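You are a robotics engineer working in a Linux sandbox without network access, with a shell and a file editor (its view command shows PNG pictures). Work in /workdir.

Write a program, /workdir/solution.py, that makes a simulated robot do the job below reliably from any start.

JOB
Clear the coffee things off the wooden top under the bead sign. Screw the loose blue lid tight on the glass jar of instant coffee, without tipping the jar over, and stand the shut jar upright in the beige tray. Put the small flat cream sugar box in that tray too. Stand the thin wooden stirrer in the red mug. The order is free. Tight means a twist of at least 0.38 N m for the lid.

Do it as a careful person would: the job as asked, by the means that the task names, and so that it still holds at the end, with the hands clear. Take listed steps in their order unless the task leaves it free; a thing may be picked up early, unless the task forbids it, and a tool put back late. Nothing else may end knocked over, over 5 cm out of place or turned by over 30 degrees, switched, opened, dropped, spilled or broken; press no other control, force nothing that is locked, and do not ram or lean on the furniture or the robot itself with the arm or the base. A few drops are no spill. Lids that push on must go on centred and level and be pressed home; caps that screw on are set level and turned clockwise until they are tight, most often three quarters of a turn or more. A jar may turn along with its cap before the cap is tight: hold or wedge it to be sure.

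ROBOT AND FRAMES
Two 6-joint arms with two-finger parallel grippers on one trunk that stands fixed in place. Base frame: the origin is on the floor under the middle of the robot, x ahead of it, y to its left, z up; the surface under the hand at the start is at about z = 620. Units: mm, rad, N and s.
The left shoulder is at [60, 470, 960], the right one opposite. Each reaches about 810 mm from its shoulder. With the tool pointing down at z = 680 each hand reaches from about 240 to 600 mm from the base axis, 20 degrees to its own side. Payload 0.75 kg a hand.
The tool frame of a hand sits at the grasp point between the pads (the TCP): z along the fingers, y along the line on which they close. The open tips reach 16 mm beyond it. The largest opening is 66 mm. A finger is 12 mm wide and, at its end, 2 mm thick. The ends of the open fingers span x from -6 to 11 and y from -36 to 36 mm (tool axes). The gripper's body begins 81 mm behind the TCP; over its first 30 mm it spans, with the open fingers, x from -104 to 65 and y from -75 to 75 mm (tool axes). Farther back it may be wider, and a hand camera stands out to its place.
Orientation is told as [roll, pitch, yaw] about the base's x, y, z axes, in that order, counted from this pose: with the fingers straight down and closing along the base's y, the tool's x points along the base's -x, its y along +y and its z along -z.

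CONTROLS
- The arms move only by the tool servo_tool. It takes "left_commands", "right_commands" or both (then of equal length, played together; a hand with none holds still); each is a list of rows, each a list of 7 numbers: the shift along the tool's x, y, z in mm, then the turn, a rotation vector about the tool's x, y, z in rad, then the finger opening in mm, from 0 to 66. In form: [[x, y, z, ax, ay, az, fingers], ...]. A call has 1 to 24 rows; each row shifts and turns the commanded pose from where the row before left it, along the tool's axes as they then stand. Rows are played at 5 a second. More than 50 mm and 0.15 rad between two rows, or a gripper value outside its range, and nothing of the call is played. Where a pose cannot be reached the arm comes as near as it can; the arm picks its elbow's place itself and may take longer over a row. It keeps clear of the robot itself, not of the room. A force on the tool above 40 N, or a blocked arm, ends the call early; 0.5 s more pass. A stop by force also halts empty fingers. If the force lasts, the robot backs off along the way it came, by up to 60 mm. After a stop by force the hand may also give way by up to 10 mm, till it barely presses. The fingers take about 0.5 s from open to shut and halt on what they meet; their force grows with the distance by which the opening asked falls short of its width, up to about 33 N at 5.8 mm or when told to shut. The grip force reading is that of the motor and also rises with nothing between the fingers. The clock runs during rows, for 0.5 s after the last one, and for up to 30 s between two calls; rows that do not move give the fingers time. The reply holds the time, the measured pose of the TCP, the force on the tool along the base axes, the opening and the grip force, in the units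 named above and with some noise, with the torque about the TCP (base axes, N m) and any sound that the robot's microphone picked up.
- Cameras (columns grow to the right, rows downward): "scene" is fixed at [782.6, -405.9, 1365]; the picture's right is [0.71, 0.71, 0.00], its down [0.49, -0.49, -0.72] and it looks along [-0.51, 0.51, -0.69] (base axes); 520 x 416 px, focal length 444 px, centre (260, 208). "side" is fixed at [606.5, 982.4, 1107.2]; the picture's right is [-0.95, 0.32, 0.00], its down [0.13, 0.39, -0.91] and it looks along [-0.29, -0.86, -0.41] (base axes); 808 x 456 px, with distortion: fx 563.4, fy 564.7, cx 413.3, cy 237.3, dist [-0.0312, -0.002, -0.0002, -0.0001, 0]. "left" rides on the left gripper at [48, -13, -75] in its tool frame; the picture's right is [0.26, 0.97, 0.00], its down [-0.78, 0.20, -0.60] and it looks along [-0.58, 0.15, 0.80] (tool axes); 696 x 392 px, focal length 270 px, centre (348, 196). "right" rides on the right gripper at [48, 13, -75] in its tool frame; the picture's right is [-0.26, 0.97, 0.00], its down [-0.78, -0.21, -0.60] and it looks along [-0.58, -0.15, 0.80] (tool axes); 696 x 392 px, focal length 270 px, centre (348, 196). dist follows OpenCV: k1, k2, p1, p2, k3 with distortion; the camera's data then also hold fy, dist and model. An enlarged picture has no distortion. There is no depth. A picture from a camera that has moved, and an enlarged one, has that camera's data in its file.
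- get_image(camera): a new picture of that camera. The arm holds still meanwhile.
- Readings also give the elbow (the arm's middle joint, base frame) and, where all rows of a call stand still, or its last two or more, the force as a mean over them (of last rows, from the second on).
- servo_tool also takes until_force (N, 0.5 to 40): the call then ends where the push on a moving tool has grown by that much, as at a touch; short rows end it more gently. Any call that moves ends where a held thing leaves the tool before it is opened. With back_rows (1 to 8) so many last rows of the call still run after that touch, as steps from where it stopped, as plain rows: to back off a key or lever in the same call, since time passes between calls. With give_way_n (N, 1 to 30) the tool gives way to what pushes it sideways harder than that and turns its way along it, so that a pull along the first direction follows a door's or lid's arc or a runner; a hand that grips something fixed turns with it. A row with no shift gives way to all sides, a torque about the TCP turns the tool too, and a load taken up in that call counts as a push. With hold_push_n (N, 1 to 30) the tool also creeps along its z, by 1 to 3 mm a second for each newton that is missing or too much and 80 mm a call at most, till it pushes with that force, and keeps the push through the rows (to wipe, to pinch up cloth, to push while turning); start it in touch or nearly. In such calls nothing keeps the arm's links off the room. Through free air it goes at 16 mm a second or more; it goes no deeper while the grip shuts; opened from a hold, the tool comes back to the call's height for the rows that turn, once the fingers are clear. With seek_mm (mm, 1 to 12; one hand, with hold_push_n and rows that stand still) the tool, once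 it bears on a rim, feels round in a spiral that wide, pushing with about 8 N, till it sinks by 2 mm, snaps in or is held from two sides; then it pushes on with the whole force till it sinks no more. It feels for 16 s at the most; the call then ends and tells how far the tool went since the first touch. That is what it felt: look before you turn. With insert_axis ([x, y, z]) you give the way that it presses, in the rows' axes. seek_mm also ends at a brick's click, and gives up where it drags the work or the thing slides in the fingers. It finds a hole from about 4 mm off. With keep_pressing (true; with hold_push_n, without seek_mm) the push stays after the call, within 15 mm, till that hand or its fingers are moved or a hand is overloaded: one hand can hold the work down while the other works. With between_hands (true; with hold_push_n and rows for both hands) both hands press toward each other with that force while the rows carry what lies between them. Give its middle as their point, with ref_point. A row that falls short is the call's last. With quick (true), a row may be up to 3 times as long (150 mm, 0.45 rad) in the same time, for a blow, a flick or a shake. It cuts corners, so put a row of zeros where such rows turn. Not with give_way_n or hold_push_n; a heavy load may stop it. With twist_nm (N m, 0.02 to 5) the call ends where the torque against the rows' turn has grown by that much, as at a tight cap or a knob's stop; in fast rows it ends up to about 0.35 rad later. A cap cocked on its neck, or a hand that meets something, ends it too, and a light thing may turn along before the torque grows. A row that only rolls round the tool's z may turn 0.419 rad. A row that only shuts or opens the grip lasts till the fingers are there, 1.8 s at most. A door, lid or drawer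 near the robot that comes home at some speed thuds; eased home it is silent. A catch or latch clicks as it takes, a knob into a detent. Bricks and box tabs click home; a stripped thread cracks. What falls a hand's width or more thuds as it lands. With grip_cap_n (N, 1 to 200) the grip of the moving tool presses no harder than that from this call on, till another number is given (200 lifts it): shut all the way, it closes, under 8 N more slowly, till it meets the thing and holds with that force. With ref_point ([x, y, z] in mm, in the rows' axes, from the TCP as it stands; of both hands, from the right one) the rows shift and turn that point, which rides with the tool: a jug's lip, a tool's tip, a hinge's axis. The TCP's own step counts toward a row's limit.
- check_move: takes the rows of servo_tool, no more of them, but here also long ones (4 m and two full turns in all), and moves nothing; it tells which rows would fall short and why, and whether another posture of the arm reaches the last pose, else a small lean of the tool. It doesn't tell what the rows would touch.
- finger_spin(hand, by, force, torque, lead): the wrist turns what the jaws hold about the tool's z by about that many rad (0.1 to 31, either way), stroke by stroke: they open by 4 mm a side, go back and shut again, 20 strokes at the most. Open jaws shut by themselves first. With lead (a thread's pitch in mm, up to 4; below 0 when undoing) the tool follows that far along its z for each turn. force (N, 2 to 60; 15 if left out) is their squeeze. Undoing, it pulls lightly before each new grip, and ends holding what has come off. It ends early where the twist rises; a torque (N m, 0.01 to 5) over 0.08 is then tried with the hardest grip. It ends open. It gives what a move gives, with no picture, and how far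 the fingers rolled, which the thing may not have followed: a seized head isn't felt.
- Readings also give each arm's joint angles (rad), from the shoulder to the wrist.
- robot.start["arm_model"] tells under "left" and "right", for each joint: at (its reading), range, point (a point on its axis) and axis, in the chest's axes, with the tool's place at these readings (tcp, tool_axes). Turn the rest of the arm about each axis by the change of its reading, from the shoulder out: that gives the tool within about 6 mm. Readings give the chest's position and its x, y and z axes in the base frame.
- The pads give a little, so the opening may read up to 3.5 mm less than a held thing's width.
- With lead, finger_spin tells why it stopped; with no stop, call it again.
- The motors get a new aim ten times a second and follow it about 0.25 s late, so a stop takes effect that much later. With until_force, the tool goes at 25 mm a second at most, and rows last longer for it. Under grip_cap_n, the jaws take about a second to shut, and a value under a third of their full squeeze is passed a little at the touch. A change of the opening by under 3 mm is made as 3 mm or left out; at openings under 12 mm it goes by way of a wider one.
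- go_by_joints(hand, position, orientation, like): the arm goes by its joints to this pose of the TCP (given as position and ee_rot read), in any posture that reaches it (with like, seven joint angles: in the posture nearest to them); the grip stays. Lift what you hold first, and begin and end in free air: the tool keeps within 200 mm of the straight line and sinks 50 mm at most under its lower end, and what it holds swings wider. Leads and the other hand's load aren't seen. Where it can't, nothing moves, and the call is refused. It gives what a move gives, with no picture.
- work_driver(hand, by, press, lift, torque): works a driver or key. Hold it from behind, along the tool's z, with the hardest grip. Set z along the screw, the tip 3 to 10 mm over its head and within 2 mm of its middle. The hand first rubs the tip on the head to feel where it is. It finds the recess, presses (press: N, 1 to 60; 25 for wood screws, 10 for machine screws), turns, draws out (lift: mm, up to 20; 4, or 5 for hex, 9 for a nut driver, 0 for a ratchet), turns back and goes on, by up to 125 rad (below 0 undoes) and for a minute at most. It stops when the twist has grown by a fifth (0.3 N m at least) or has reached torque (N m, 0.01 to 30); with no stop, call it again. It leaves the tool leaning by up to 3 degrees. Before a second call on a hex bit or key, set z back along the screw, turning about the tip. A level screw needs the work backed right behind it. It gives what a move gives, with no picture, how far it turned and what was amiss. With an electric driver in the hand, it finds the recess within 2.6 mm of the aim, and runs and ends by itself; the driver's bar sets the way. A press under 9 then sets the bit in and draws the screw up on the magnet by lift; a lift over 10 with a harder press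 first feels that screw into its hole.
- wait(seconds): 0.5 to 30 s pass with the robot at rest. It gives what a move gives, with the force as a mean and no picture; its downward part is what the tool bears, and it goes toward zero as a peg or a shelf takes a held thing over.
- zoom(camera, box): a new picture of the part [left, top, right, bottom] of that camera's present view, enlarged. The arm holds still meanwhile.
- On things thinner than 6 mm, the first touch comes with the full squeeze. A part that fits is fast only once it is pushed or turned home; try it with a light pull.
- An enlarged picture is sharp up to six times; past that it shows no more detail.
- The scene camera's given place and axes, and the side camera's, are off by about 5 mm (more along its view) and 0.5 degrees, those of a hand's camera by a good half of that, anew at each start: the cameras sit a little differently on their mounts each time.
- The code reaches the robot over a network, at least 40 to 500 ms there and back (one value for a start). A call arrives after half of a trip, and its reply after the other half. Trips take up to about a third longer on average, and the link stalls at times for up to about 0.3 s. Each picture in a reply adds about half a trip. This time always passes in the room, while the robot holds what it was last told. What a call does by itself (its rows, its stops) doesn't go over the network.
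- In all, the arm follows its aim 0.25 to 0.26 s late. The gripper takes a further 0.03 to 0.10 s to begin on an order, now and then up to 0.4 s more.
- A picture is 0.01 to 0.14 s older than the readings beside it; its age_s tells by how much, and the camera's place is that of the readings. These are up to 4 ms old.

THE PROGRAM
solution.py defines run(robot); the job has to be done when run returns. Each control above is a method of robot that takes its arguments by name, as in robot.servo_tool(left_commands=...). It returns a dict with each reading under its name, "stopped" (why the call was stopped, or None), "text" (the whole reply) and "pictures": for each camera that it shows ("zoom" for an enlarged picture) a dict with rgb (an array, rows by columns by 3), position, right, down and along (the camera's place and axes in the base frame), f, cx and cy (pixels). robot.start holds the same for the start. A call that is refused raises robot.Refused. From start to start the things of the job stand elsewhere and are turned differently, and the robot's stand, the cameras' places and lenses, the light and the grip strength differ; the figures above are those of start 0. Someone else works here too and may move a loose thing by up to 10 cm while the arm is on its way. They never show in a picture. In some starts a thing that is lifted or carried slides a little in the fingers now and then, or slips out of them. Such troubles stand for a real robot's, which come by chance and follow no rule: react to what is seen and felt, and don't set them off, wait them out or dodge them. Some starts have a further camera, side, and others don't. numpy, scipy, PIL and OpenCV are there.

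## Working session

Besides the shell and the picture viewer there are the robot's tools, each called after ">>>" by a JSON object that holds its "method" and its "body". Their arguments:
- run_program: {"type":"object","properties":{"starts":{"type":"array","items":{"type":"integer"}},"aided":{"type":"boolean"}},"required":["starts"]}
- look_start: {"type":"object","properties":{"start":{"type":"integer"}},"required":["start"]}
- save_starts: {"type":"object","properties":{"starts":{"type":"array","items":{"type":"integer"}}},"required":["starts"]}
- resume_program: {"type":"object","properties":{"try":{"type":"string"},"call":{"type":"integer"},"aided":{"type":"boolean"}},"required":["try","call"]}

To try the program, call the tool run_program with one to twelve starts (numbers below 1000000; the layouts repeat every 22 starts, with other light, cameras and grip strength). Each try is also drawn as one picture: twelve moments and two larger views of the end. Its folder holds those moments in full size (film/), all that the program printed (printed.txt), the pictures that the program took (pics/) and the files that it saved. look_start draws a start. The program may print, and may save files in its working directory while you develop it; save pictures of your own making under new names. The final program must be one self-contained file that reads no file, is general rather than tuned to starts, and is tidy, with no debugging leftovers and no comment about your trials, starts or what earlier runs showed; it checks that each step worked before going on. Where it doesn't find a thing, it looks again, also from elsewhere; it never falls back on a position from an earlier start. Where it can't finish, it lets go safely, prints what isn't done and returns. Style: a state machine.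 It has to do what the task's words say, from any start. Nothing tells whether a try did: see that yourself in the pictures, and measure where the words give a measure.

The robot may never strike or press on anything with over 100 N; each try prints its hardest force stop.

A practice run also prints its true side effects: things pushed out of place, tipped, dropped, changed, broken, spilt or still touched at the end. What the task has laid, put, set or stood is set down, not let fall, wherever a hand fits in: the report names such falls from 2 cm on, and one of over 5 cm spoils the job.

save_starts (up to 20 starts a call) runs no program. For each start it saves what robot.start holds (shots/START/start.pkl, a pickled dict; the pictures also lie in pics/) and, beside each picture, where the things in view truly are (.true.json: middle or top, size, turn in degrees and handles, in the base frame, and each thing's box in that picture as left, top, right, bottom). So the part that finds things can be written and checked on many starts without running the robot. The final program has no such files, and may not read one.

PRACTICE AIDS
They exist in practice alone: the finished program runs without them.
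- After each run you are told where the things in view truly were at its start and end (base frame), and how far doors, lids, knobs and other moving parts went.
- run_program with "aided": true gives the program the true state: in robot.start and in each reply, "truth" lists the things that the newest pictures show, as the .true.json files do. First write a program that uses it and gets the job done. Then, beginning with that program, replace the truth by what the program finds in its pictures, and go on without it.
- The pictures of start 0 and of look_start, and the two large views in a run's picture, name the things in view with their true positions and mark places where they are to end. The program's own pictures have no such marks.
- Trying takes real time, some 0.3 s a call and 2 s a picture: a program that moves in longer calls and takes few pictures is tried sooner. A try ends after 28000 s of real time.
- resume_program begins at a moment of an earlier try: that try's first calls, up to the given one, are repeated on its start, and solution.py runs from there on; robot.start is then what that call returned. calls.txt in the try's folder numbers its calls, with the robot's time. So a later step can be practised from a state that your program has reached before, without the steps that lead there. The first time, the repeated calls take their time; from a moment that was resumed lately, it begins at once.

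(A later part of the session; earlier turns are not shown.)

>>> {"method": "run_program", "body": {"starts": [100,102,104,105,106,107,108,109,111,112,113,114], "aided": false}}

```text
start 100: the program ran to its end; ended at 592 s after 419 calls; force stops 0; side effects: none; picture: runs/065_start100/film.png
truly, at the start (base frame, mm): coffee jar middle [442.0, 150.0, 701.0], turned -29.0 degrees; wooden stirrer middle [286.0, -103.0, 622.0], turned -8.0 degrees; staff mug0 top [432.0, -172.0, 626.0], turned 12.0 degrees; finished work tray top [440.0, 412.0, 622.0], turned -38.0 degrees; sugar box middle [413.0, 37.0, 626.0], turned -91.0 degrees; finished work tray middle [440.0, 412.0, 640.0], turned -38.0 degrees; lid middle [310.0, 10.0, 633.0], turned -90.0 degrees; button middle [787.0, 377.0, 853.0], turned -105.0 degrees; button middle [787.0, 411.0, 853.0], turned 131.0 degrees; star charm middle [785.0, 315.0, 853.0], turned 148.0 degrees; round bead middle [787.0, 474.0, 860.0], turned -122.0 degrees; star charm middle [787.0, 279.0, 853.0], turned -88.0 degrees; round bead middle [787.0, 508.0, 860.0], turned 114.0 degrees; mug middle [450.0, -168.0, 668.0], turned 12.0 degrees; round bead middle [787.0, 377.0, 787.0], turned -173.0 degrees; round bead middle [787.0, 411.0, 787.0], turned 63.0 degrees
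truly, at the end (base frame, mm): coffee jar middle [394.0, 444.0, 705.0], turned -7.0 degrees; wooden stirrer middle [438.0, -152.0, 688.0], turned 80.0 degrees; staff mug0 top [432.0, -172.0, 626.0], turned 12.0 degrees; finished work tray top [440.0, 412.0, 622.0], turned -38.0 degrees; sugar box middle [492.0, 407.0, 630.0], turned 10.0 degrees; lid middle [394.0, 444.0, 777.0], turned 127.0 degrees; capsule machine crank middle [580.0, -580.0, 901.0], turned to 0.0 degrees (shut 0.0, open 1110.0); finished work tray middle [440.0, 412.0, 640.0], turned -38.0 degrees; mug middle [450.0, -168.0, 668.0], turned 12.0 degrees; hopper capsule middle [649.0, -520.0, 1065.0], turned -91.0 degrees; hopper capsule middle [649.0, -570.0, 1065.0], turned -90.0 degrees; hopper capsule middle [674.0, -545.0, 1100.0], turned -90.0 degrees; hopper capsule middle [649.0, -620.0, 1065.0], turned -89.0 degrees
truly, parts that move: capsule machine crank turns from 0 (shut) to 1110 (open) degrees: 0 at the start, 0 to 0 on the way, 0 at the end; top right small parts cabinet drawer slides from 0 (shut) to 125 (open) mm: 0 at the start, 0 to 0 on the way, 0 at the end; top third small parts cabinet drawer slides from 0 (shut) to 125 (open) mm: 0 at the start, 0 to 0 on the way, 0 at the end; second right small parts cabinet drawer slides from 0 (shut) to 125 (open) mm: 0 at the start, 0 to 0 on the way, 0 at the end; second third small parts cabinet drawer slides from 0 (shut) to 125 (open) mm: 0 at the start, 0 to 0 on the way, 0 at the end; top second small parts cabinet drawer slides from 0 (shut) to 125 (open) mm: 0 at the start, 0 to 0 on the way, 0 at the end; second top second small parts cabinet drawer slides from 0 (shut) to 125 (open) mm: 0 at the start, 0 to 0 on the way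, 0 at the end; top plan chest drawer slides from 0 (shut) to 613 (open) mm: 0 at the start, 0 to 0 on the way, 0 at the end
Setback: the left arm was stopped: stopped in row 3 (left hand): the held thing left the tool; the commanded pose is now the measured one.
The job is done.

start 102: the program ran to its end; ended at 549 s after 423 calls; force stops 0; side effects: none; picture: runs/065_start102/film.png
truly, at the start (base frame, mm): coffee jar middle [309.0, 63.0, 701.0], turned 91.0 degrees; wooden stirrer middle [318.0, -144.0, 622.0], turned -36.0 degrees; staff mug0 top [453.0, -70.0, 626.0], turned -3.0 degrees; finished work tray top [328.0, 333.0, 622.0], turned 79.0 degrees; sugar box middle [547.0, 150.0, 626.0], turned 57.0 degrees; mug middle [472.0, -71.0, 668.0], turned -3.0 degrees; finished work tray middle [328.0, 333.0, 640.0], turned 79.0 degrees; lid middle [310.0, -40.0, 633.0], turned -90.0 degrees; letter S bead middle [787.0, -102.0, 859.0], turned -62.0 degrees; letter S bead middle [786.0, -68.0, 859.0], turned -98.0 degrees; letter T bead middle [786.0, -165.0, 859.0], turned -98.0 degrees; letter R bead middle [786.0, -5.0, 859.0], turned -62.0 degrees; letter T bead middle [786.0, -199.0, 859.0], turned -62.0 degrees; button middle [786.0, 327.0, 853.0], turned -105.0 degrees; letter R bead middle [786.0, 29.0, 859.0], turned -98.0 degrees; button middle [786.0, 361.0, 853.0], turned 131.0 degrees
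truly, at the end (base frame, mm): coffee jar middle [337.0, 388.0, 705.0], turned 117.0 degrees; wooden stirrer middle [459.0, -66.0, 680.0], turned 44.0 degrees; staff mug0 top [453.0, -70.0, 626.0], turned -3.0 degrees; finished work tray top [328.0, 333.0, 622.0], turned 79.0 degrees; sugar box middle [319.0, 279.0, 630.0], turned -12.0 degrees; lid middle [337.0, 388.0, 777.0], turned 76.0 degrees; finished work tray middle [328.0, 333.0, 640.0], turned 79.0 degrees; mug middle [472.0, -71.0, 668.0], turned -3.0 degrees
truly, parts that move: top third small parts cabinet drawer slides from 0 (shut) to 125 (open) mm: 0 at the start, 0 to 0 on the way, 0 at the end; top right small parts cabinet drawer slides from 0 (shut) to 125 (open) mm: 0 at the start, 0 to 0 on the way, 0 at the end; top plan chest drawer slides from 0 (shut) to 613 (open) mm: 0 at the start, 0 to 0 on the way, 0 at the end; second top second small parts cabinet drawer slides from 0 (shut) to 125 (open) mm: 0 at the start, 0 to 0 on the way, 0 at the end; top second small parts cabinet drawer slides from 0 (shut) to 125 (open) mm: 0 at the start, 0 to 0 on the way, 0 at the end; top left small parts cabinet drawer slides from 0 (shut) to 125 (open) mm: 0 at the start, 0 to 0 on the way, 0 at the end; second top third small parts cabinet drawer slides from 0 (shut) to 125 (open) mm: 0 at the start, 0 to 0 on the way, 0 at the end; second second right small parts cabinet drawer slides from 0 (shut) to 125 (open) mm: 0 at the start, 0 to 0 on the way, 0 at the end
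The job is done.

start 104: the program ran to its end; ended at 659 s after 474 calls; force stops 0; side effects: none; picture: runs/065_start104/film.png
truly, at the start (base frame, mm): coffee jar middle [305.0, 74.0, 701.0], turned -9.0 degrees; wooden stirrer middle [296.0, -305.0, 622.0], turned -46.0 degrees; staff mug0 top [498.0, -151.0, 626.0], turned 32.0 degrees; finished work tray top [392.0, 359.0, 622.0], turned 113.0 degrees; sugar box middle [459.0, 55.0, 626.0], turned 98.0 degrees; mug middle [514.0, -141.0, 668.0], turned 32.0 degrees; lid middle [310.0, -40.0, 633.0], turned -90.0 degrees; finished work tray middle [392.0, 359.0, 640.0], turned 113.0 degrees; star charm middle [785.0, 265.0, 853.0], turned 148.0 degrees; button middle [787.0, 327.0, 853.0], turned -105.0 degrees; star charm middle [787.0, 229.0, 853.0], turned -88.0 degrees; button middle [787.0, 361.0, 853.0], turned 131.0 degrees; round bead middle [787.0, 327.0, 787.0], turned -173.0 degrees; button middle [787.0, 264.0, 780.0], turned 80.0 degrees; round bead middle [787.0, 167.0, 860.0], turned 165.0 degrees; round bead middle [787.0, 424.0, 860.0], turned -122.0 degrees
truly, at the end (base frame, mm): coffee jar middle [372.0, 409.0, 705.0], turned 9.0 degrees; wooden stirrer middle [514.0, -139.0, 688.0], turned 39.0 degrees; staff mug0 top [498.0, -151.0, 626.0], turned 32.0 degrees; finished work tray top [392.0, 359.0, 622.0], turned 113.0 degrees; sugar box middle [415.0, 308.0, 630.0], turned 134.0 degrees; lid middle [372.0, 409.0, 778.0], turned -174.0 degrees; finished work tray middle [392.0, 359.0, 640.0], turned 113.0 degrees; mug middle [514.0, -141.0, 668.0], turned 32.0 degrees; capsule machine crank middle [580.0, -630.0, 901.0], turned to 0.0 degrees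 (shut 0.0, open 1110.0); hopper capsule middle [649.0, -570.0, 1065.0], turned -91.0 degrees; hopper capsule middle [649.0, -620.0, 1065.0], turned -90.0 degrees
truly, parts that move: top third small parts cabinet drawer slides from 0 (shut) to 125 (open) mm: 0 at the start, 0 to 0 on the way, 0 at the end; top second small parts cabinet drawer slides from 0 (shut) to 125 (open) mm: 0 at the start, 0 to 0 on the way, 0 at the end; second third small parts cabinet drawer slides from 0 (shut) to 125 (open) mm: 0 at the start, 0 to 0 on the way, 0 at the end; top plan chest drawer slides from 0 (shut) to 613 (open) mm: 0 at the start, 0 to 0 on the way, 0 at the end; capsule machine crank turns from 0 (shut) to 1110 (open) degrees: 0 at the start, 0 to 0 on the way, 0 at the end; top left small parts cabinet drawer slides from 0 (shut) to 125 (open) mm: 0 at the start, 0 to 0 on the way, 0 at the end; top right small parts cabinet drawer slides from 0 (shut) to 125 (open) mm: 0 at the start, 0 to 0 on the way, 0 at the end; second plan chest drawer slides from 0 (shut) to 613 (open) mm: -0 at the start, -0 to -0 on the way, -0 at the end
Setback: the left arm was stopped: stopped in row 1 (left hand): the held thing left the tool; the commanded pose is now the measured one.
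Setback: the right arm was stopped: stopped in row 6 (right hand): the held thing left the tool; the commanded pose is now the measured one.
The job is done.

start 105: the program ran to its end; ended at 536 s after 415 calls; force stops 0; side effects: none; picture: runs/065_start105/film.png
truly, at the start (base frame, mm): coffee jar middle [384.0, 48.0, 701.0], turned 94.0 degrees; wooden stirrer middle [312.0, -369.0, 622.0], turned -131.0 degrees; staff mug0 top [548.0, -280.0, 626.0], turned -71.0 degrees; finished work tray top [484.0, 267.0, 622.0], turned 114.0 degrees; sugar box middle [483.0, 47.0, 626.0], turned 119.0 degrees; lid middle [310.0, -90.0, 633.0], turned -90.0 degrees; mug middle [554.0, -298.0, 668.0], turned -71.0 degrees; letter S bead middle [786.0, -153.0, 859.0], turned -62.0 degrees; letter S bead middle [786.0, -119.0, 859.0], turned -98.0 degrees; letter T bead middle [786.0, -216.0, 859.0], turned -98.0 degrees; letter T bead middle [786.0, -250.0, 859.0], turned -62.0 degrees; letter R bead middle [786.0, -56.0, 859.0], turned -62.0 degrees; finished work tray middle [484.0, 267.0, 640.0], turned 114.0 degrees; letter M bead middle [786.0, -153.0, 786.0], turned -62.0 degrees; letter R bead middle [786.0, -22.0, 859.0], turned -98.0 degrees; letter M bead middle [786.0, -119.0, 786.0], turned -98.0 degrees
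truly, at the end (base frame, mm): coffee jar middle [461.0, 319.0, 705.0], turned 115.0 degrees; wooden stirrer middle [565.0, -275.0, 687.0], turned -164.0 degrees; staff mug0 top [548.0, -280.0, 626.0], turned -71.0 degrees; finished work tray top [484.0, 267.0, 622.0], turned 114.0 degrees; sugar box middle [521.0, 222.0, 630.0], turned -121.0 degrees; lid middle [461.0, 319.0, 778.0], turned 172.0 degrees; mug middle [554.0, -298.0, 668.0], turned -71.0 degrees; finished work tray middle [484.0, 267.0, 640.0], turned 114.0 degrees; capsule machine crank middle [580.0, -680.0, 901.0], turned to 0.0 degrees (shut 0.0, open 1110.0); hopper capsule middle [649.0, -620.0, 1065.0], turned -91.0 degrees
truly, parts that move: top third small parts cabinet drawer slides from 0 (shut) to 125 (open) mm: 0 at the start, 0 to 0 on the way, 0 at the end; top second small parts cabinet drawer slides from 0 (shut) to 125 (open) mm: 0 at the start, 0 to 0 on the way, 0 at the end; second top second small parts cabinet drawer slides from 0 (shut) to 125 (open) mm: 0 at the start, 0 to 0 on the way, 0 at the end; second top left small parts cabinet drawer slides from 0 (shut) to 125 (open) mm: 0 at the start, 0 to 0 on the way, 0 at the end; second top third small parts cabinet drawer slides from 0 (shut) to 125 (open) mm: 0 at the start, 0 to 0 on the way, 0 at the end; second second second small parts cabinet drawer slides from 0 (shut) to 125 (open) mm: 0 at the start, 0 to 0 on the way, 0 at the end; top left small parts cabinet drawer slides from 0 (shut) to 125 (open) mm: 0 at the start, 0 to 0 on the way, 0 at the end; second top right small parts cabinet drawer slides from 0 (shut) to 125 (open) mm: 0 at the start, 0 to 0 on the way, 0 at the end
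The job is done.

start 106: the program ran to its end; ended at 464 s after 371 calls; force stops 0; side effects: none; picture: runs/065_start106/film.png
truly, at the start (base frame, mm): coffee jar middle [295.0, 160.0, 701.0], turned 143.0 degrees; wooden stirrer middle [308.0, -202.0, 622.0], turned 38.0 degrees; staff mug0 top [511.0, -132.0, 626.0], turned 41.0 degrees; finished work tray top [461.0, 377.0, 622.0], turned -161.0 degrees; sugar box middle [464.0, 41.0, 626.0], turned -60.0 degrees; lid middle [310.0, 10.0, 633.0], turned -90.0 degrees; mug middle [525.0, -120.0, 668.0], turned 41.0 degrees; finished work tray middle [461.0, 377.0, 640.0], turned -161.0 degrees; button middle [787.0, 377.0, 853.0], turned -105.0 degrees; star charm middle [785.0, 315.0, 853.0], turned 148.0 degrees; button middle [787.0, 411.0, 853.0], turned 131.0 degrees; star charm middle [787.0, 279.0, 853.0], turned -88.0 degrees; round bead middle [787.0, 474.0, 860.0], turned -122.0 degrees; round bead middle [787.0, 217.0, 860.0], turned 165.0 degrees; round bead middle [787.0, 508.0, 860.0], turned 114.0 degrees
truly, at the end (base frame, mm): coffee jar middle [412.0, 359.0, 705.0], turned 165.0 degrees; wooden stirrer middle [517.0, -128.0, 680.0], turned 30.0 degrees; staff mug0 top [511.0, -132.0, 626.0], turned 41.0 degrees; finished work tray top [462.0, 377.0, 622.0], turned -161.0 degrees; sugar box middle [518.0, 397.0, 630.0], turned -31.0 degrees; lid middle [412.0, 359.0, 778.0], turned 122.0 degrees; capsule machine crank middle [580.0, -580.0, 901.0], turned to 0.0 degrees (shut 0.0, open 1110.0); finished work tray middle [462.0, 377.0, 640.0], turned -161.0 degrees; hopper capsule middle [649.0, -520.0, 1065.0], turned -91.0 degrees; mug middle [525.0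, -120.0, 668.0], turned 41.0 degrees; hopper capsule middle [649.0, -570.0, 1065.0], turned -90.0 degrees; hopper capsule middle [700.0, -520.0, 1065.0], turned -90.0 degrees; hopper capsule middle [674.0, -545.0, 1100.0], turned -90.0 degrees
truly, parts that move: capsule machine crank turns from 0 (shut) to 1110 (open) degrees: 0 at the start, 0 to 0 on the way, 0 at the end; second right small parts cabinet drawer slides from 0 (shut) to 125 (open) mm: 0 at the start, 0 to 0 on the way, 0 at the end; second third small parts cabinet drawer slides from 0 (shut) to 125 (open) mm: 0 at the start, 0 to 0 on the way, 0 at the end; second second small parts cabinet drawer slides from 0 (shut) to 125 (open) mm: 0 at the start, 0 to 0 on the way, 0 at the end; second top third small parts cabinet drawer slides from 0 (shut) to 125 (open) mm: 0 at the start, 0 to 0 on the way, 0 at the end; second top second small parts cabinet drawer slides from 0 (shut) to 125 (open) mm: 0 at the start, 0 to 0 on the way, 0 at the end; second second third small parts cabinet drawer slides from 0 (shut) to 125 (open) mm: 0 at the start, 0 to 0 on the way, 0 at the end; top plan chest drawer slides from 0 (shut) to 613 (open) mm: 0 at the start, 0 to 0 on the way, 0 at the end
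The job is done.

start 107: the program ran to its end; ended at 553 s after 426 calls; force stops 0; side effects: none; picture: runs/065_start107/film.png
truly, at the start (base frame, mm): coffee jar middle [339.0, 109.0, 701.0], turned 173.0 degrees; wooden stirrer middle [361.0, -231.0, 622.0], turned -167.0 degrees; finished work tray top [596.0, 385.0, 622.0], turned -149.0 degrees; sugar box middle [512.0, 80.0, 626.0], turned 41.0 degrees; lid middle [360.0, 10.0, 633.0], turned -90.0 degrees; finished work tray middle [596.0, 385.0, 640.0], turned -149.0 degrees; mug middle [553.0, -100.0, 668.0], turned 87.0 degrees; button middle [837.0, 377.0, 853.0], turned -105.0 degrees; star charm middle [835.0, 315.0, 853.0], turned 148.0 degrees; star charm middle [837.0, 279.0, 853.0], turned -88.0 degrees; round bead middle [837.0, 377.0, 787.0], turned -173.0 degrees; round bead middle [837.0, 411.0, 787.0], turned 63.0 degrees; button middle [837.0, 314.0, 780.0], turned 80.0 degrees; round bead middle [837.0, 217.0, 860.0], turned 165.0 degrees; button middle [837.0, 280.0, 780.0], turned -156.0 degrees; star charm middle [835.0, 475.0, 780.0], turned 170.0 degrees
truly, at the end (base frame, mm): coffee jar middle [638.0, 427.0, 705.0], turned -167.0 degrees; wooden stirrer middle [558.0, -115.0, 680.0], turned -153.0 degrees; finished work tray top [593.0, 385.0, 622.0], turned -150.0 degrees; sugar box middle [556.0, 360.0, 630.0], turned 109.0 degrees; lid middle [638.0, 427.0, 778.0], turned -147.0 degrees; capsule machine crank middle [630.0, -580.0, 901.0], turned to 0.0 degrees (shut 0.0, open 1110.0); hopper capsule middle [699.0, -520.0, 1065.0], turned -91.0 degrees; mug middle [553.0, -100.0, 668.0], turned 87.0 degrees; finished work tray middle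 [593.0, 385.0, 640.0], turned -150.0 degrees
truly, parts that move: top right small parts cabinet drawer slides from 0 (shut) to 125 (open) mm: 0 at the start, 0 to 0 on the way, 0 at the end; top third small parts cabinet drawer slides from 0 (shut) to 125 (open) mm: 0 at the start, 0 to 0 on the way, 0 at the end; second top third small parts cabinet drawer slides from 0 (shut) to 125 (open) mm: 0 at the start, 0 to 0 on the way, 0 at the end; second top right small parts cabinet drawer slides from 0 (shut) to 125 (open) mm: 0 at the start, 0 to 0 on the way, 0 at the end; top plan chest drawer slides from 0 (shut) to 613 (open) mm: 0 at the start, 0 to 0 on the way, 0 at the end; capsule machine crank turns from 0 (shut) to 1110 (open) degrees: 0 at the start, 0 to 0 on the way, 0 at the end; top second small parts cabinet drawer slides from 0 (shut) to 125 (open) mm: 0 at the start, 0 to 0 on the way, 0 at the end; second plan chest drawer slides from 0 (shut) to 613 (open) mm: -0 at the start, -0 to -0 on the way, -0 at the end
The job is done.

start 108: the program ran to its end; ended at 603 s after 426 calls; force stops 0; side effects: none; picture: runs/065_start108/film.png
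truly, at the start (base frame, mm): coffee jar middle [272.0, 99.0, 701.0], turned 90.0 degrees; wooden stirrer middle [328.0, -333.0, 622.0], turned -34.0 degrees; staff mug0 top [587.0, -113.0, 626.0], turned 113.0 degrees; finished work tray top [420.0, 418.0, 622.0], turned 152.0 degrees; sugar box middle [453.0, 112.0, 626.0], turned 111.0 degrees; lid middle [310.0, -40.0, 633.0], turned -90.0 degrees; finished work tray middle [420.0, 418.0, 640.0], turned 152.0 degrees; mug middle [580.0, -96.0, 668.0], turned 113.0 degrees; star charm middle [785.0, 265.0, 853.0], turned 148.0 degrees; button middle [786.0, 327.0, 853.0], turned -105.0 degrees; star charm middle [787.0, 229.0, 853.0], turned -88.0 degrees; button middle [786.0, 361.0, 853.0], turned 131.0 degrees; round bead middle [787.0, 167.0, 860.0], turned 165.0 degrees; round bead middle [787.0, 425.0, 860.0], turned -122.0 degrees; round bead middle [787.0, 328.0, 787.0], turned -173.0 degrees; button middle [786.0, 264.0, 780.0], turned 80.0 degrees
truly, at the end (base frame, mm): coffee jar middle [367.0, 446.0, 705.0], turned 123.0 degrees; wooden stirrer middle [603.0, -101.0, 689.0], turned 35.0 degrees; staff mug0 top [587.0, -113.0, 626.0], turned 113.0 degrees; finished work tray top [420.0, 418.0, 622.0], turned 152.0 degrees; sugar box middle [470.0, 393.0, 630.0], turned 79.0 degrees; lid middle [367.0, 446.0, 778.0], turned 156.0 degrees; finished work tray middle [420.0, 418.0, 640.0], turned 152.0 degrees; capsule machine crank middle [580.0, -630.0, 901.0], turned to 0.0 degrees (shut 0.0, open 1110.0); hopper capsule middle [649.0, -569.0, 1065.0], turned -91.0 degrees; mug middle [580.0, -96.0, 668.0], turned 113.0 degrees; hopper capsule middle [700.0, -569.0, 1065.0], turned -90.0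 degrees
truly, parts that move: top third small parts cabinet drawer slides from 0 (shut) to 125 (open) mm: 0 at the start, 0 to 0 on the way, 0 at the end; top right small parts cabinet drawer slides from 0 (shut) to 125 (open) mm: 0 at the start, 0 to 0 on the way, 0 at the end; top second small parts cabinet drawer slides from 0 (shut) to 125 (open) mm: 0 at the start, 0 to 0 on the way, 0 at the end; second third small parts cabinet drawer slides from 0 (shut) to 125 (open) mm: 0 at the start, 0 to 0 on the way, 0 at the end; second right small parts cabinet drawer slides from 0 (shut) to 125 (open) mm: 0 at the start, 0 to 0 on the way, 0 at the end; second second small parts cabinet drawer slides from 0 (shut) to 125 (open) mm: 0 at the start, 0 to 0 on the way, 0 at the end; second top third small parts cabinet drawer slides from 0 (shut) to 125 (open) mm: 0 at the start, 0 to 0 on the way, 0 at the end; second top second small parts cabinet drawer slides from 0 (shut) to 125 (open) mm: 0 at the start, 0 to 0 on the way, 0 at the end
The job is done.

start 109: the program ran to its end; ended at 779 s after 509 calls; force stops 0; side effects: none; picture: runs/065_start109/film.png
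truly, at the start (base frame, mm): coffee jar middle [488.0, 51.0, 701.0], turned 130.0 degrees; wooden stirrer middle [311.0, -342.0, 622.0], turned -94.0 degrees; staff mug0 top [510.0, -158.0, 626.0], turned 170.0 degrees; finished work tray top [492.0, 336.0, 622.0], turned -35.0 degrees; sugar box middle [451.0, -56.0, 626.0], turned 157.0 degrees; lid middle [310.0, -90.0, 633.0], turned -90.0 degrees; mug middle [492.0, -155.0, 668.0], turned 170.0 degrees; finished work tray middle [492.0, 336.0, 640.0], turned -35.0 degrees; star charm middle [787.0, 179.0, 853.0], turned -88.0 degrees; round bead middle [787.0, 117.0, 860.0], turned 165.0 degrees; star charm middle [785.0, 215.0, 853.0], turned 148.0 degrees; round bead middle [787.0, 83.0, 860.0], turned -71.0 degrees; button middle [787.0, 277.0, 853.0], turned -105.0 degrees; button middle [787.0, 180.0, 780.0], turned -156.0 degrees; star charm middle [786.0, 119.0, 780.0], turned 97.0 degrees; button middle [787.0, 214.0, 780.0], turned 80.0 degrees
truly, at the end (base frame, mm): coffee jar middle [448.0, 370.0, 705.0], turned 111.0 degrees; wooden stirrer middle [515.0, -153.0, 680.0], turned -154.0 degrees; staff mug0 top [510.0, -158.0, 626.0], turned 170.0 degrees; finished work tray top [492.0, 336.0, 622.0], turned -35.0 degrees; sugar box middle [531.0, 287.0, 630.0], turned -142.0 degrees; lid middle [448.0, 370.0, 777.0], turned 157.0 degrees; mug middle [492.0, -155.0, 668.0], turned 170.0 degrees; finished work tray middle [492.0, 336.0, 640.0], turned -35.0 degrees; capsule machine crank middle [580.0, -680.0, 901.0], turned to 0.0 degrees (shut 0.0, open 1110.0); hopper capsule middle [649.0, -620.0, 1065.0], turned -91.0 degrees
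truly, parts that move: top third small parts cabinet drawer slides from 0 (shut) to 125 (open) mm: 0 at the start, 0 to 0 on the way, 0 at the end; top second small parts cabinet drawer slides from 0 (shut) to 125 (open) mm: 0 at the start, 0 to 0 on the way, 0 at the end; top plan chest drawer slides from 0 (shut) to 613 (open) mm: 0 at the start, 0 to 0 on the way, 0 at the end; second top second small parts cabinet drawer slides from 0 (shut) to 125 (open) mm: 0 at the start, 0 to 0 on the way, 0 at the end; top left small parts cabinet drawer slides from 0 (shut) to 125 (open) mm: 0 at the start, 0 to 0 on the way, 0 at the end; second left small parts cabinet drawer slides from 0 (shut) to 125 (open) mm: 0 at the start, 0 to 0 on the way, 0 at the end; second top right small parts cabinet drawer slides from 0 (shut) to 125 (open) mm: 0 at the start, 0 to 0 on the way, 0 at the end; second top third small parts cabinet drawer slides from 0 (shut) to 125 (open) mm: 0 at the start, 0 to 0 on the way, 0 at the end
Setback: the left arm was stopped: stopped in row 7 (left hand): the held thing left the tool; the commanded pose is now the measured one.
Setback: the right arm was stopped: stopped in row 4 (right hand): the held thing left the tool; the commanded pose is now the measured one.
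The job is done.

start 111: the program ran to its end; ended at 646 s after 517 calls; force stops 0; side effects: none; picture: runs/065_start111/film.png
truly, at the start (base frame, mm): coffee jar middle [311.0, 96.0, 701.0], turned -14.0 degrees; wooden stirrer middle [384.0, -304.0, 622.0], turned -149.0 degrees; staff mug0 top [543.0, -69.0, 626.0], turned 9.0 degrees; finished work tray top [365.0, 383.0, 622.0], turned -51.0 degrees; sugar box middle [445.0, -9.0, 626.0], turned 93.0 degrees; finished work tray middle [365.0, 383.0, 640.0], turned -51.0 degrees; button middle [787.0, 327.0, 853.0], turned -105.0 degrees; button middle [787.0, 361.0, 853.0], turned 131.0 degrees; star charm middle [785.0, 265.0, 853.0], turned 148.0 degrees; mug middle [561.0, -66.0, 668.0], turned 9.0 degrees; star charm middle [787.0, 229.0, 853.0], turned -88.0 degrees; lid middle [310.0, -40.0, 633.0], turned -90.0 degrees; round bead middle [787.0, 327.0, 787.0], turned -173.0 degrees; round bead middle [787.0, 361.0, 787.0], turned 63.0 degrees; button middle [787.0, 264.0, 780.0], turned 80.0 degrees; star charm middle [785.0, 425.0, 780.0], turned 170.0 degrees
truly, at the end (base frame, mm): coffee jar middle [325.0, 428.0, 705.0], turned 19.0 degrees; wooden stirrer middle [562.0, -63.0, 688.0], turned -159.0 degrees; staff mug0 top [543.0, -69.0, 626.0], turned 9.0 degrees; finished work tray top [365.0, 383.0, 622.0], turned -51.0 degrees; sugar box middle [415.0, 369.0, 630.0], turned 123.0 degrees; lid middle [325.0, 428.0, 778.0], turned 174.0 degrees; finished work tray middle [365.0, 383.0, 640.0], turned -51.0 degrees; capsule machine crank middle [580.0, -630.0, 901.0], turned to 0.0 degrees (shut 0.0, open 1110.0); hopper capsule middle [649.0, -570.0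, 1065.0], turned -91.0 degrees
truly, parts that move: top third small parts cabinet drawer slides from 0 (shut) to 125 (open) mm: 0 at the start, 0 to 0 on the way, 0 at the end; top right small parts cabinet drawer slides from 0 (shut) to 125 (open) mm: 0 at the start, 0 to 0 on the way, 0 at the end; top second small parts cabinet drawer slides from 0 (shut) to 125 (open) mm: 0 at the start, 0 to 0 on the way, 0 at the end; second third small parts cabinet drawer slides from 0 (shut) to 125 (open) mm: 0 at the start, 0 to 0 on the way, 0 at the end; second right small parts cabinet drawer slides from 0 (shut) to 125 (open) mm: 0 at the start, 0 to 0 on the way, 0 at the end; second second small parts cabinet drawer slides from 0 (shut) to 125 (open) mm: 0 at the start, 0 to 0 on the way, 0 at the end; second top third small parts cabinet drawer slides from 0 (shut) to 125 (open) mm: 0 at the start, 0 to 0 on the way, 0 at the end; second top second small parts cabinet drawer slides from 0 (shut) to 125 (open) mm: 0 at the start, 0 to 0 on the way, 0 at the end
Setback: the sugar box is not where it was expected.
The job is done.

start 112: the program ran to its end; ended at 563 s after 426 calls; force stops 0; side effects: none; picture: runs/065_start112/film.png
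truly, at the start (base frame, mm): coffee jar middle [358.0, 73.0, 701.0], turned 113.0 degrees; wooden stirrer middle [415.0, -317.0, 622.0], turned 93.0 degrees; staff mug0 top [574.0, -128.0, 626.0], turned -93.0 degrees; finished work tray top [454.0, 354.0, 622.0], turned -40.0 degrees; sugar box middle [516.0, 97.0, 626.0], turned 170.0 degrees; lid middle [360.0, -90.0, 633.0], turned -90.0 degrees; finished work tray middle [454.0, 354.0, 640.0], turned -40.0 degrees; mug middle [573.0, -147.0, 668.0], turned -93.0 degrees
truly, at the end (base frame, mm): coffee jar middle [412.0, 389.0, 705.0], turned 144.0 degrees; wooden stirrer middle [595.0, -127.0, 688.0], turned 5.0 degrees; staff mug0 top [574.0, -128.0, 626.0], turned -93.0 degrees; finished work tray top [454.0, 354.0, 622.0], turned -40.0 degrees; sugar box middle [496.0, 318.0, 630.0], turned -146.0 degrees; lid middle [412.0, 389.0, 777.0], turned 73.0 degrees; finished work tray middle [454.0, 354.0, 640.0], turned -40.0 degrees; mug middle [573.0, -147.0, 668.0], turned -93.0 degrees
truly, parts that move: top third small parts cabinet drawer slides from 0 (shut) to 125 (open) mm: 0 at the start, 0 to 0 on the way, 0 at the end; top second small parts cabinet drawer slides from 0 (shut) to 125 (open) mm: 0 at the start, 0 to 0 on the way, 0 at the end; top plan chest drawer slides from 0 (shut) to 613 (open) mm: 0 at the start, 0 to 0 on the way, 0 at the end; top left small parts cabinet drawer slides from 0 (shut) to 125 (open) mm: 0 at the start, 0 to 0 on the way, 0 at the end; second plan chest drawer slides from 0 (shut) to 613 (open) mm: -0 at the start, -0 to -0 on the way, -0 at the end; third plan chest drawer slides from 0 (shut) to 613 (open) mm: 0 at the start, 0 to 0 on the way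, 0 at the end; third second small parts cabinet drawer slides from 0 (shut) to 125 (open) mm: 0 at the start, 0 to 0 on the way, 0 at the end; bottom second small parts cabinet drawer slides from 0 (shut) to 125 (open) mm: 0 at the start, 0 to 0 on the way, 0 at the end
The job is done.

start 113: the program ran to its end; ended at 540 s after 429 calls; force stops 0; side effects: none; picture: runs/065_start113/film.png
truly, at the start (base frame, mm): coffee jar middle [301.0, 68.0, 701.0], turned 172.0 degrees; wooden stirrer middle [320.0, -324.0, 622.0], turned 104.0 degrees; staff mug0 top [596.0, -153.0, 626.0], turned -156.0 degrees; finished work tray top [515.0, 318.0, 622.0], turned -60.0 degrees; sugar box middle [411.0, 107.0, 626.0], turned 85.0 degrees; lid middle [310.0, -40.0, 633.0], turned -90.0 degrees; mug middle [579.0, -161.0, 668.0], turned -156.0 degrees; letter T bead middle [786.0, -166.0, 859.0], turned -98.0 degrees; letter T bead middle [786.0, -200.0, 859.0], turned -62.0 degrees; letter S bead middle [786.0, -103.0, 859.0], turned -62.0 degrees; finished work tray middle [515.0, 318.0, 640.0], turned -60.0 degrees; letter U bead middle [786.0, -263.0, 859.0], turned -98.0 degrees; letter S bead middle [786.0, -69.0, 859.0], turned -98.0 degrees; letter U bead middle [786.0, -297.0, 859.0], turned -62.0 degrees; letter N bead middle [786.0, -166.0, 786.0], turned -98.0 degrees; letter N bead middle [786.0, -200.0, 786.0], turned -62.0 degrees
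truly, at the end (base frame, mm): coffee jar middle [483.0, 367.0, 705.0], turned -157.0 degrees; wooden stirrer middle [612.0, -142.0, 688.0], turned 40.0 degrees; staff mug0 top [596.0, -153.0, 626.0], turned -156.0 degrees; finished work tray top [515.0, 318.0, 622.0], turned -60.0 degrees; sugar box middle [544.0, 269.0, 630.0], turned 158.0 degrees; lid middle [483.0, 367.0, 778.0], turned 163.0 degrees; capsule machine crank middle [580.0, -630.0, 901.0], turned to 0.0 degrees (shut 0.0, open 1110.0); hopper capsule middle [649.0, -570.0, 1065.0], turned -91.0 degrees; finished work tray middle [515.0, 318.0, 640.0], turned -60.0 degrees; mug middle [579.0, -161.0, 668.0], turned -156.0 degrees; hopper capsule middle [700.0, -570.0, 1065.0], turned -90.0 degrees
truly, parts that move: top third small parts cabinet drawer slides from 0 (shut) to 125 (open) mm: 0 at the start, 0 to 0 on the way, 0 at the end; top right small parts cabinet drawer slides from 0 (shut) to 125 (open) mm: 0 at the start, 0 to 0 on the way, 0 at the end; top second small parts cabinet drawer slides from 0 (shut) to 125 (open) mm: 0 at the start, 0 to 0 on the way, 0 at the end; top plan chest drawer slides from 0 (shut) to 613 (open) mm: 0 at the start, 0 to 0 on the way, 0 at the end; second top third small parts cabinet drawer slides from 0 (shut) to 125 (open) mm: 0 at the start, 0 to 0 on the way, 0 at the end; second top second small parts cabinet drawer slides from 0 (shut) to 125 (open) mm: 0 at the start, 0 to 0 on the way, 0 at the end; second second third small parts cabinet drawer slides from 0 (shut) to 125 (open) mm: 0 at the start, 0 to 0 on the way, 0 at the end; capsule machine crank turns from 0 (shut) to 1110 (open) degrees: 0 at the start, 0 to 0 on the way, 0 at the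 end
The job is done.

start 114: the program ran to its end; ended at 872 s after 562 calls; force stops 0; side effects: none; picture: runs/065_start114/film.png
truly, at the start (base frame, mm): coffee jar middle [343.0, 34.0, 701.0], turned 71.0 degrees; wooden stirrer middle [373.0, -408.0, 622.0], turned 46.0 degrees; staff mug0 top [592.0, -178.0, 626.0], turned 38.0 degrees; finished work tray top [418.0, 325.0, 622.0], turned 40.0 degrees; sugar box middle [488.0, -57.0, 626.0], turned 15.0 degrees; lid middle [310.0, -140.0, 633.0], turned -90.0 degrees; mug middle [607.0, -167.0, 668.0], turned 38.0 degrees; letter S bead middle [786.0, -169.0, 859.0], turned -98.0 degrees; letter S bead middle [786.0, -203.0, 859.0], turned -62.0 degrees; letter R bead middle [786.0, -106.0, 859.0], turned -62.0 degrees; letter R bead middle [786.0, -72.0, 859.0], turned -98.0 degrees; letter T bead middle [786.0, -266.0, 859.0], turned -98.0 degrees; letter M bead middle [786.0, -169.0, 786.0], turned -98.0 degrees; letter M bead middle [786.0, -203.0, 786.0], turned -62.0 degrees; letter L bead middle [786.0, -106.0, 786.0], turned -62.0 degrees; letter T bead middle [786.0, -300.0, 859.0], turned -62.0 degrees
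truly, at the end (base frame, mm): coffee jar middle [461.0, 360.0, 705.0], turned 105.0 degrees; wooden stirrer middle [610.0, -170.0, 688.0], turned 24.0 degrees; staff mug0 top [592.0, -178.0, 626.0], turned 38.0 degrees; finished work tray top [418.0, 325.0, 622.0], turned 40.0 degrees; sugar box middle [377.0, 289.0, 630.0], turned 82.0 degrees; lid middle [461.0, 360.0, 777.0], turned 173.0 degrees; finished work tray middle [418.0, 325.0, 640.0], turned 40.0 degrees; mug middle [607.0, -167.0, 668.0], turned 38.0 degrees
truly, parts that move: top second small parts cabinet drawer slides from 0 (shut) to 125 (open) mm: 0 at the start, 0 to 0 on the way, 0 at the end; top third small parts cabinet drawer slides from 0 (shut) to 125 (open) mm: 0 at the start, 0 to 0 on the way, 0 at the end; top left small parts cabinet drawer slides from 0 (shut) to 125 (open) mm: 0 at the start, 0 to 0 on the way, 0 at the end; second second small parts cabinet drawer slides from 0 (shut) to 125 (open) mm: 0 at the start, 0 to 0 on the way, 0 at the end; second top second small parts cabinet drawer slides from 0 (shut) to 125 (open) mm: 0 at the start, 0 to 0 on the way, 0 at the end; second top left small parts cabinet drawer slides from 0 (shut) to 125 (open) mm: 0 at the start, 0 to 0 on the way, 0 at the end; top plan chest drawer slides from 0 (shut) to 613 (open) mm: 0 at the start, 0 to 0 on the way, 0 at the end; second left small parts cabinet drawer slides from 0 (shut) to 125 (open) mm: 0 at the start, 0 to 0 on the way, 0 at the end
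Setback: the lid slipped out of the fingers.
Setback: the sugar box is not where it was expected.
The job is done.
```

```bash
cd /workdir; cmp solution.py dev/solution_065.py && echo same; cat dev/t_surv.py; ls runs/065_start100 | head; for s in 100 104 109 114 107 111; do echo "== $s"; grep -n -i "left the tool\|thud\|sound\|crack" runs/065_start$s/calls.txt | cut -c1-200 | head; done
```

```text
same
from unrec import *
for run in sys.argv[1:]:
    print(run)
    for g,T in U(run).surveys():
        print(' ',g[0],len(g),' | '.join(f"{k[:8]} h{v[0]:.0f} ({v[1]:.0f},{v[2]:.0f},{v[3]:.0f})" for k,v in T.items() if k not in('handle',)))
calls.txt
film
film.png
pics
printed.txt
solution.py
== 100
== 104
== 109
== 114
== 107
== 111
```

View /workdir/runs/065_start109/film.png

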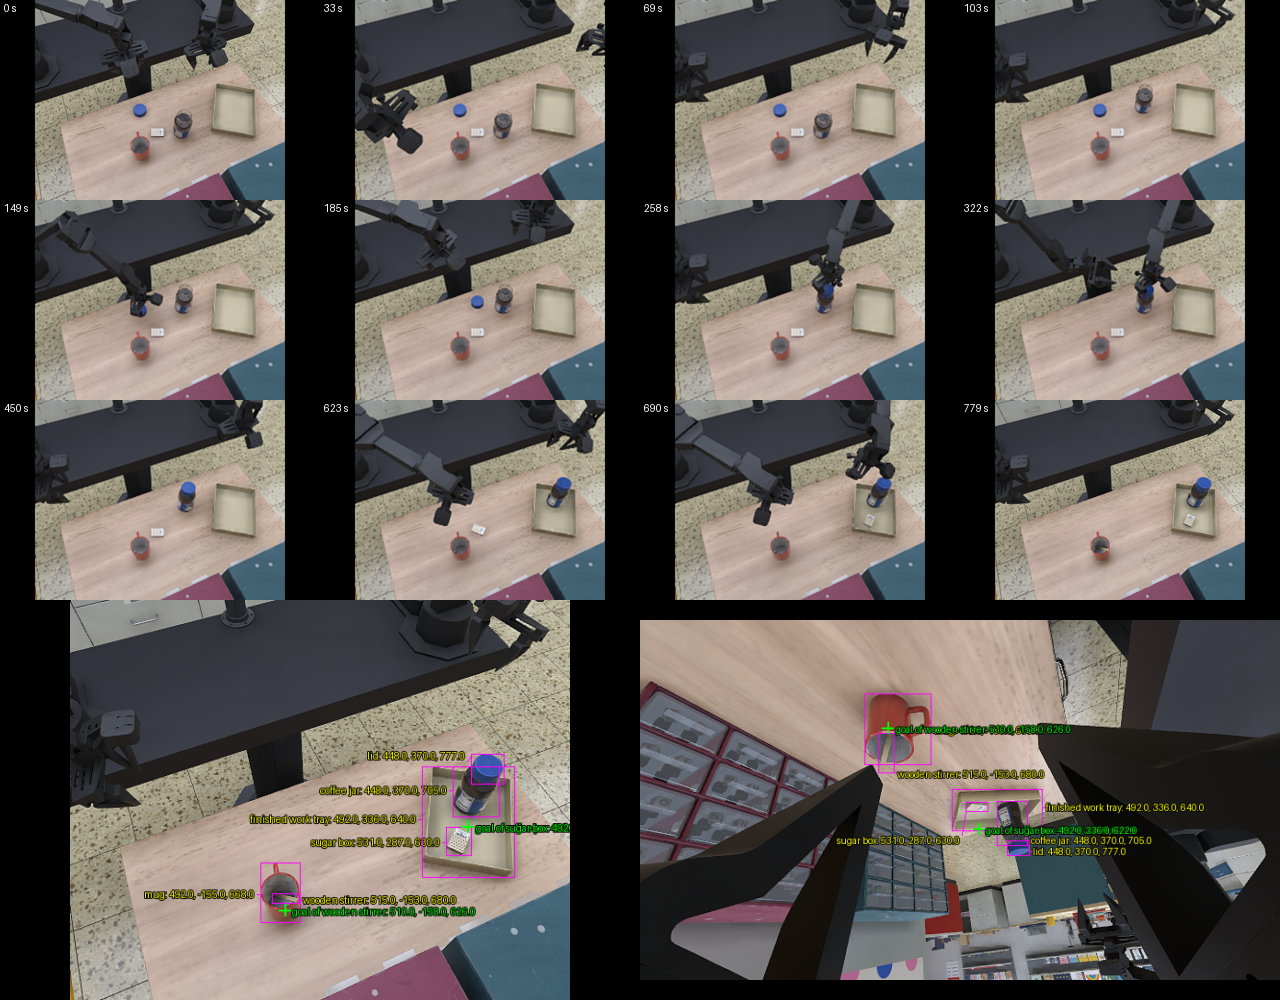

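```bash
cd /workdir/dev; timeout 560 python3 t_surv.py 065_start100 065_start104 065_start109 2>&1 | cut -c1-230
```

```text
065_start100
  5 16 tray h40 (432,417,620) | mug h95 (431,-166,620) | jar h163 (436,155,620) | lid h26 (306,14,620) | sugar bo h12 (408,42,620) | stirrer h4 (284,-99,620)
  76 8 tray h40 (433,418,620) | mug h95 (431,-167,620) | jar h163 (433,158,620) | lid h26 (306,14,620) | sugar bo h12 (409,42,620) | stirrer h4 (289,-100,620)
  139 8 tray h40 (433,417,620) | mug h95 (431,-167,620) | jar h163 (364,129,620) | lid h26 (306,14,620) | sugar bo h12 (409,42,620) | stirrer h4 (289,-100,620)
  204 8 tray h40 (433,418,620) | mug h95 (431,-167,620) | jar h167 (360,136,620) | sugar bo h12 (409,42,620) | stirrer h4 (290,-100,620)
  275 8 tray h40 (433,417,620) | mug h95 (432,-167,620) | jar h167 (360,135,620) | sugar bo h12 (409,42,620) | stirrer h4 (286,-100,620)
  332 8 tray h40 (433,418,620) | mug h95 (432,-167,620) | jar h167 (385,447,624) | sugar bo h12 (409,42,620) | stirrer h4 (289,-100,620)
  386 8 tray h40 (433,418,620) | mug h95 (431,-167,620) | jar h167 (385,447,624) | sugar bo h12 (483,412,624) | stirrer h4 (290,-100,620)
  447 8 tray h40 (433,418,620) | mug h95 (431,-167,620) | jar h167 (385,447,624) | sugar bo h12 (483,412,624) | stirrer h4 (431,-167,626)
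065_start104
  5 16 tray h40 (394,359,620) | mug h95 (498,-153,620) | jar h163 (305,74,620) | lid h26 (309,-41,620) | sugar bo h12 (458,54,620) | stirrer h4 (293,-306,620)
  85 8 tray h40 (394,359,620) | mug h95 (498,-153,620) | jar h163 (305,74,620) | lid h26 (309,-41,620) | sugar bo h12 (416,307,624) | stirrer h4 (293,-306,620)
  143 8 tray h40 (394,359,620) | mug h95 (499,-153,620) | jar h163 (374,104,620) | lid h26 (309,-40,620) | sugar bo h12 (416,307,624) | stirrer h4 (293,-306,620)
  205 8 tray h40 (394,359,620) | mug h95 (498,-153,620) | jar h163 (374,104,620) | lid h26 (304,8,620) | sugar bo h12 (416,307,624) | stirrer h4 (293,-305,620)
  274 8 tray h40 (394,359,620) | mug h95 (499,-153,620) | jar h167 (368,116,620) | sugar bo h12 (416,308,624) | stirrer h4 (293,-305,620)
  352 8 tray h40 (394,359,620) | mug h95 (498,-153,620) | jar h167 (369,118,620) | sugar bo h12 (416,307,624) | stirrer h4 (293,-306,620)
  405 8 tray h40 (394,359,620) | mug h95 (498,-153,620) | jar h167 (373,408,624) | sugar bo h12 (416,307,624) | stirrer h4 (293,-306,620)
  450 8 tray h40 (394,359,620) | mug h95 (498,-153,620) | jar h167 (373,407,624) | sugar bo h12 (416,307,624) | stirrer h4 (305,-315,620)
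  504 8 tray h40 (394,359,620) | mug h95 (498,-154,620) | jar h167 (373,407,624) | sugar bo h12 (416,307,624) | stirrer h4 (498,-154,626)
065_start109
  5 16 tray h40 (497,338,620) | mug h95 (515,-156,620) | jar h163 (495,52,620) | lid h26 (313,-88,620) | sugar bo h12 (454,-54,620) | stirrer h4 (314,-340,620)
  88 8 tray h40 (497,339,620) | mug h95 (515,-157,620) | jar h163 (376,117,620) | lid h26 (313,-88,620) | sugar bo h12 (454,-54,620) | stirrer h4 (314,-340,620)
  146 8 tray h40 (497,339,620) | mug h95 (515,-156,620) | jar h163 (376,117,620) | lid h26 (303,11,620) | sugar bo h12 (454,-54,620) | stirrer h4 (314,-340,620)
  214 8 tray h40 (497,339,620) | mug h95 (515,-156,620) | jar h167 (378,122,620) | sugar bo h12 (454,-54,620) | stirrer h4 (314,-340,620)
  288 8 tray h40 (497,339,620) | mug h95 (515,-156,620) | jar h167 (376,129,620) | sugar bo h12 (454,-54,620) | stirrer h4 (314,-340,620)
  334 8 tray h40 (497,339,620) | mug h95 (515,-157,620) | jar h167 (373,134,620) | sugar bo h12 (454,-54,620) | stirrer h4 (314,-340,620)
  391 8 tray h40 (497,339,620) | mug h95 (515,-157,620) | jar h167 (451,371,624) | sugar bo h12 (454,-54,620) | stirrer h4 (314,-340,620)
  438 8 tray h40 (497,339,620) | mug h95 (516,-156,620) | jar h167 (451,371,624) | sugar bo h12 (442,-43,620) | stirrer h4 (314,-340,620)
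  489 8 tray h40 (497,339,620) | mug h95 (515,-156,620) | jar h167 (451,371,624) | sugar bo h12 (535,289,624) | stirrer h4 (314,-340,620)
  543 8 tray h40 (497,339,620) | mug h95 (515,-157,620) | jar h167 (451,372,624) | sugar bo h12 (535,289,624) | stirrer h4 (515,-157,626)
```

```bash
cd /workdir/dev; timeout 560 python3 t_surv.py 065_start114 065_start111 065_start107 2>&1 | cut -c1-230; head -c 600 ../runs/065_start100/calls.txt
```

```text
065_start114
  6 16 tray h40 (420,326,620) | mug h95 (597,-177,620) | jar h163 (348,34,620) | lid h26 (313,-140,620) | sugar bo h12 (490,-57,620) | stirrer h4 (376,-407,620)
  94 8 tray h40 (420,326,620) | mug h95 (597,-178,620) | jar h163 (407,96,620) | lid h26 (312,-140,620) | sugar bo h12 (490,-57,620) | stirrer h4 (376,-407,620)
  150 8 tray h40 (420,326,620) | mug h95 (597,-178,620) | jar h163 (407,96,620) | lid h26 (313,-136,620) | sugar bo h12 (490,-57,620) | stirrer h4 (376,-407,620)
  207 8 tray h40 (420,326,620) | mug h95 (597,-178,620) | jar h163 (407,96,620) | lid h26 (307,9,620) | sugar bo h12 (490,-57,620) | stirrer h4 (376,-407,620)
  273 8 tray h40 (420,326,620) | mug h95 (597,-178,620) | jar h167 (408,98,620) | sugar bo h12 (490,-56,620) | stirrer h4 (376,-407,620)
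  348 8 tray h40 (420,326,620) | mug h95 (597,-178,620) | jar h167 (407,84,620) | sugar bo h12 (490,-57,620) | stirrer h4 (376,-407,620)
  401 8 tray h40 (420,326,620) | mug h95 (597,-178,620) | jar h167 (461,359,624) | sugar bo h12 (490,-57,620) | stirrer h4 (376,-407,620)
  440 8 tray h40 (420,326,620) | mug h95 (597,-178,620) | jar h167 (461,359,624) | sugar bo h12 (447,-87,620) | stirrer h4 (376,-407,620)
  492 8 tray h40 (420,326,620) | mug h95 (597,-178,620) | jar h167 (461,359,624) | sugar bo h12 (336,33,620) | stirrer h4 (376,-407,620)
  544 8 tray h40 (420,326,620) | mug h95 (597,-178,620) | jar h167 (461,359,624) | sugar bo h12 (378,289,624) | stirrer h4 (376,-407,620)
  598 8 tray h40 (420,326,620) | mug h95 (597,-178,620) | jar h167 (461,359,624) | sugar bo h12 (378,289,624) | stirrer h4 (597,-178,626)
065_start111
  5 16 tray h40 (357,386,620) | mug h95 (542,-64,620) | jar h163 (306,97,620) | lid h26 (306,-38,620) | sugar bo h12 (441,-6,620) | stirrer h4 (383,-302,620)
  83 8 tray h40 (357,386,620) | mug h95 (542,-65,620) | jar h163 (377,116,620) | lid h26 (306,-38,620) | sugar bo h12 (441,-6,620) | stirrer h4 (383,-301,620)
  142 8 tray h40 (357,386,620) | mug h95 (542,-66,620) | jar h163 (377,116,620) | lid h26 (302,7,620) | sugar bo h12 (441,-6,620) | stirrer h4 (383,-302,620)
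  213 8 tray h40 (357,386,620) | mug h95 (542,-66,620) | jar h167 (377,119,620) | sugar bo h12 (441,-6,620) | stirrer h4 (383,-302,620)
  284 8 tray h40 (357,386,620) | mug h95 (542,-65,620) | jar h167 (374,101,620) | sugar bo h12 (441,-6,620) | stirrer h4 (383,-302,620)
  340 8 tray h40 (357,386,620) | mug h95 (542,-65,620) | jar h167 (316,429,624) | sugar bo h12 (441,-6,620) | stirrer h4 (383,-302,620)
  381 8 tray h40 (357,386,620) | mug h95 (542,-66,620) | jar h167 (316,428,624) | sugar bo h12 (459,-78,620) | stirrer h4 (383,-302,620)
  434 8 tray h40 (357,386,620) | mug h95 (542,-66,620) | jar h167 (316,428,624) | sugar bo h12 (350,37,620) | stirrer h4 (383,-302,620)
  486 8 tray h40 (357,386,620) | mug h95 (542,-65,620) | jar h167 (316,429,624) | sugar bo h12 (407,372,624) | stirrer h4 (383,-302,620)
  547 8 tray h40 (357,386,620) | mug h95 (542,-66,620) | jar h167 (316,428,624) | sugar bo h12 (407,372,624) | stirrer h4 (542,-66,626)
065_start107
  5 16 tray h40 (599,383,620) | mug h95 (550,-121,620) | jar h163 (339,109,620) | lid h26 (357,9,620) | sugar bo h12 (510,77,620) | stirrer h4 (356,-232,620)
  82 8 tray h40 (596,383,620) | mug h95 (551,-122,620) | jar h163 (337,109,620) | lid h26 (357,9,620) | sugar bo h12 (556,357,624) | stirrer h4 (355,-232,620)
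  143 8 tray h40 (596,383,620) | mug h95 (551,-122,620) | jar h163 (379,111,620) | lid h26 (357,9,620) | sugar bo h12 (556,357,624) | stirrer h4 (356,-232,620)
  198 8 tray h40 (596,383,620) | mug h95 (551,-122,620) | jar h163 (384,106,620) | lid h26 (302,-1,620) | sugar bo h12 (556,357,624) | stirrer h4 (356,-232,620)
  265 8 tray h40 (595,383,620) | mug h95 (551,-122,620) | jar h167 (374,135,620) | sugar bo h12 (556,357,624) | stirrer h4 (356,-232,620)
  338 8 tray h40 (596,383,620) | mug h95 (551,-122,620) | jar h167 (373,135,620) | sugar bo h12 (556,357,624) | stirrer h4 (356,-232,620)
  391 8 tray h40 (596,383,620) | mug h95 (551,-122,620) | jar h167 (633,420,624) | sugar bo h12 (556,357,624) | stirrer h4 (356,-232,620)
  452 8 tray h40 (596,383,620) | mug h95 (551,-122,620) | jar h167 (633,420,624) | sugar bo h12 (556,357,624) | stirrer h4 (551,-122,626)
1 1.2 s go_by_joints
2 2.3 s servo_tool
3 3.8 s go_by_joints
4 4.9 s servo_tool
5 5.1 s get_image
6 5.3 s get_image
7 7.3 s servo_tool
8 9.2 s servo_tool
9 9.4 s get_image
10 9.7 s get_image
11 11.9 s servo_tool
12 14.0 s servo_tool
13 14.2 s get_image
14 14.5 s get_image
15 16.7 s servo_tool
16 18.8 s servo_tool
17 19.0 s get_image
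18 19.3 s get_image
19 21.5 s servo_tool
20 23.6 s servo_tool
21 23.8 s get_image
22 24.1 s get_image
23 27.1 s servo_tool
24 30.0 s servo_tool
25 30.1 s get_image
26 30.4 s get_image
27 33.2 s servo_tool
28 36.0 s servo_tool
29 36.1 s get_image
30 36.4 s get_image
```

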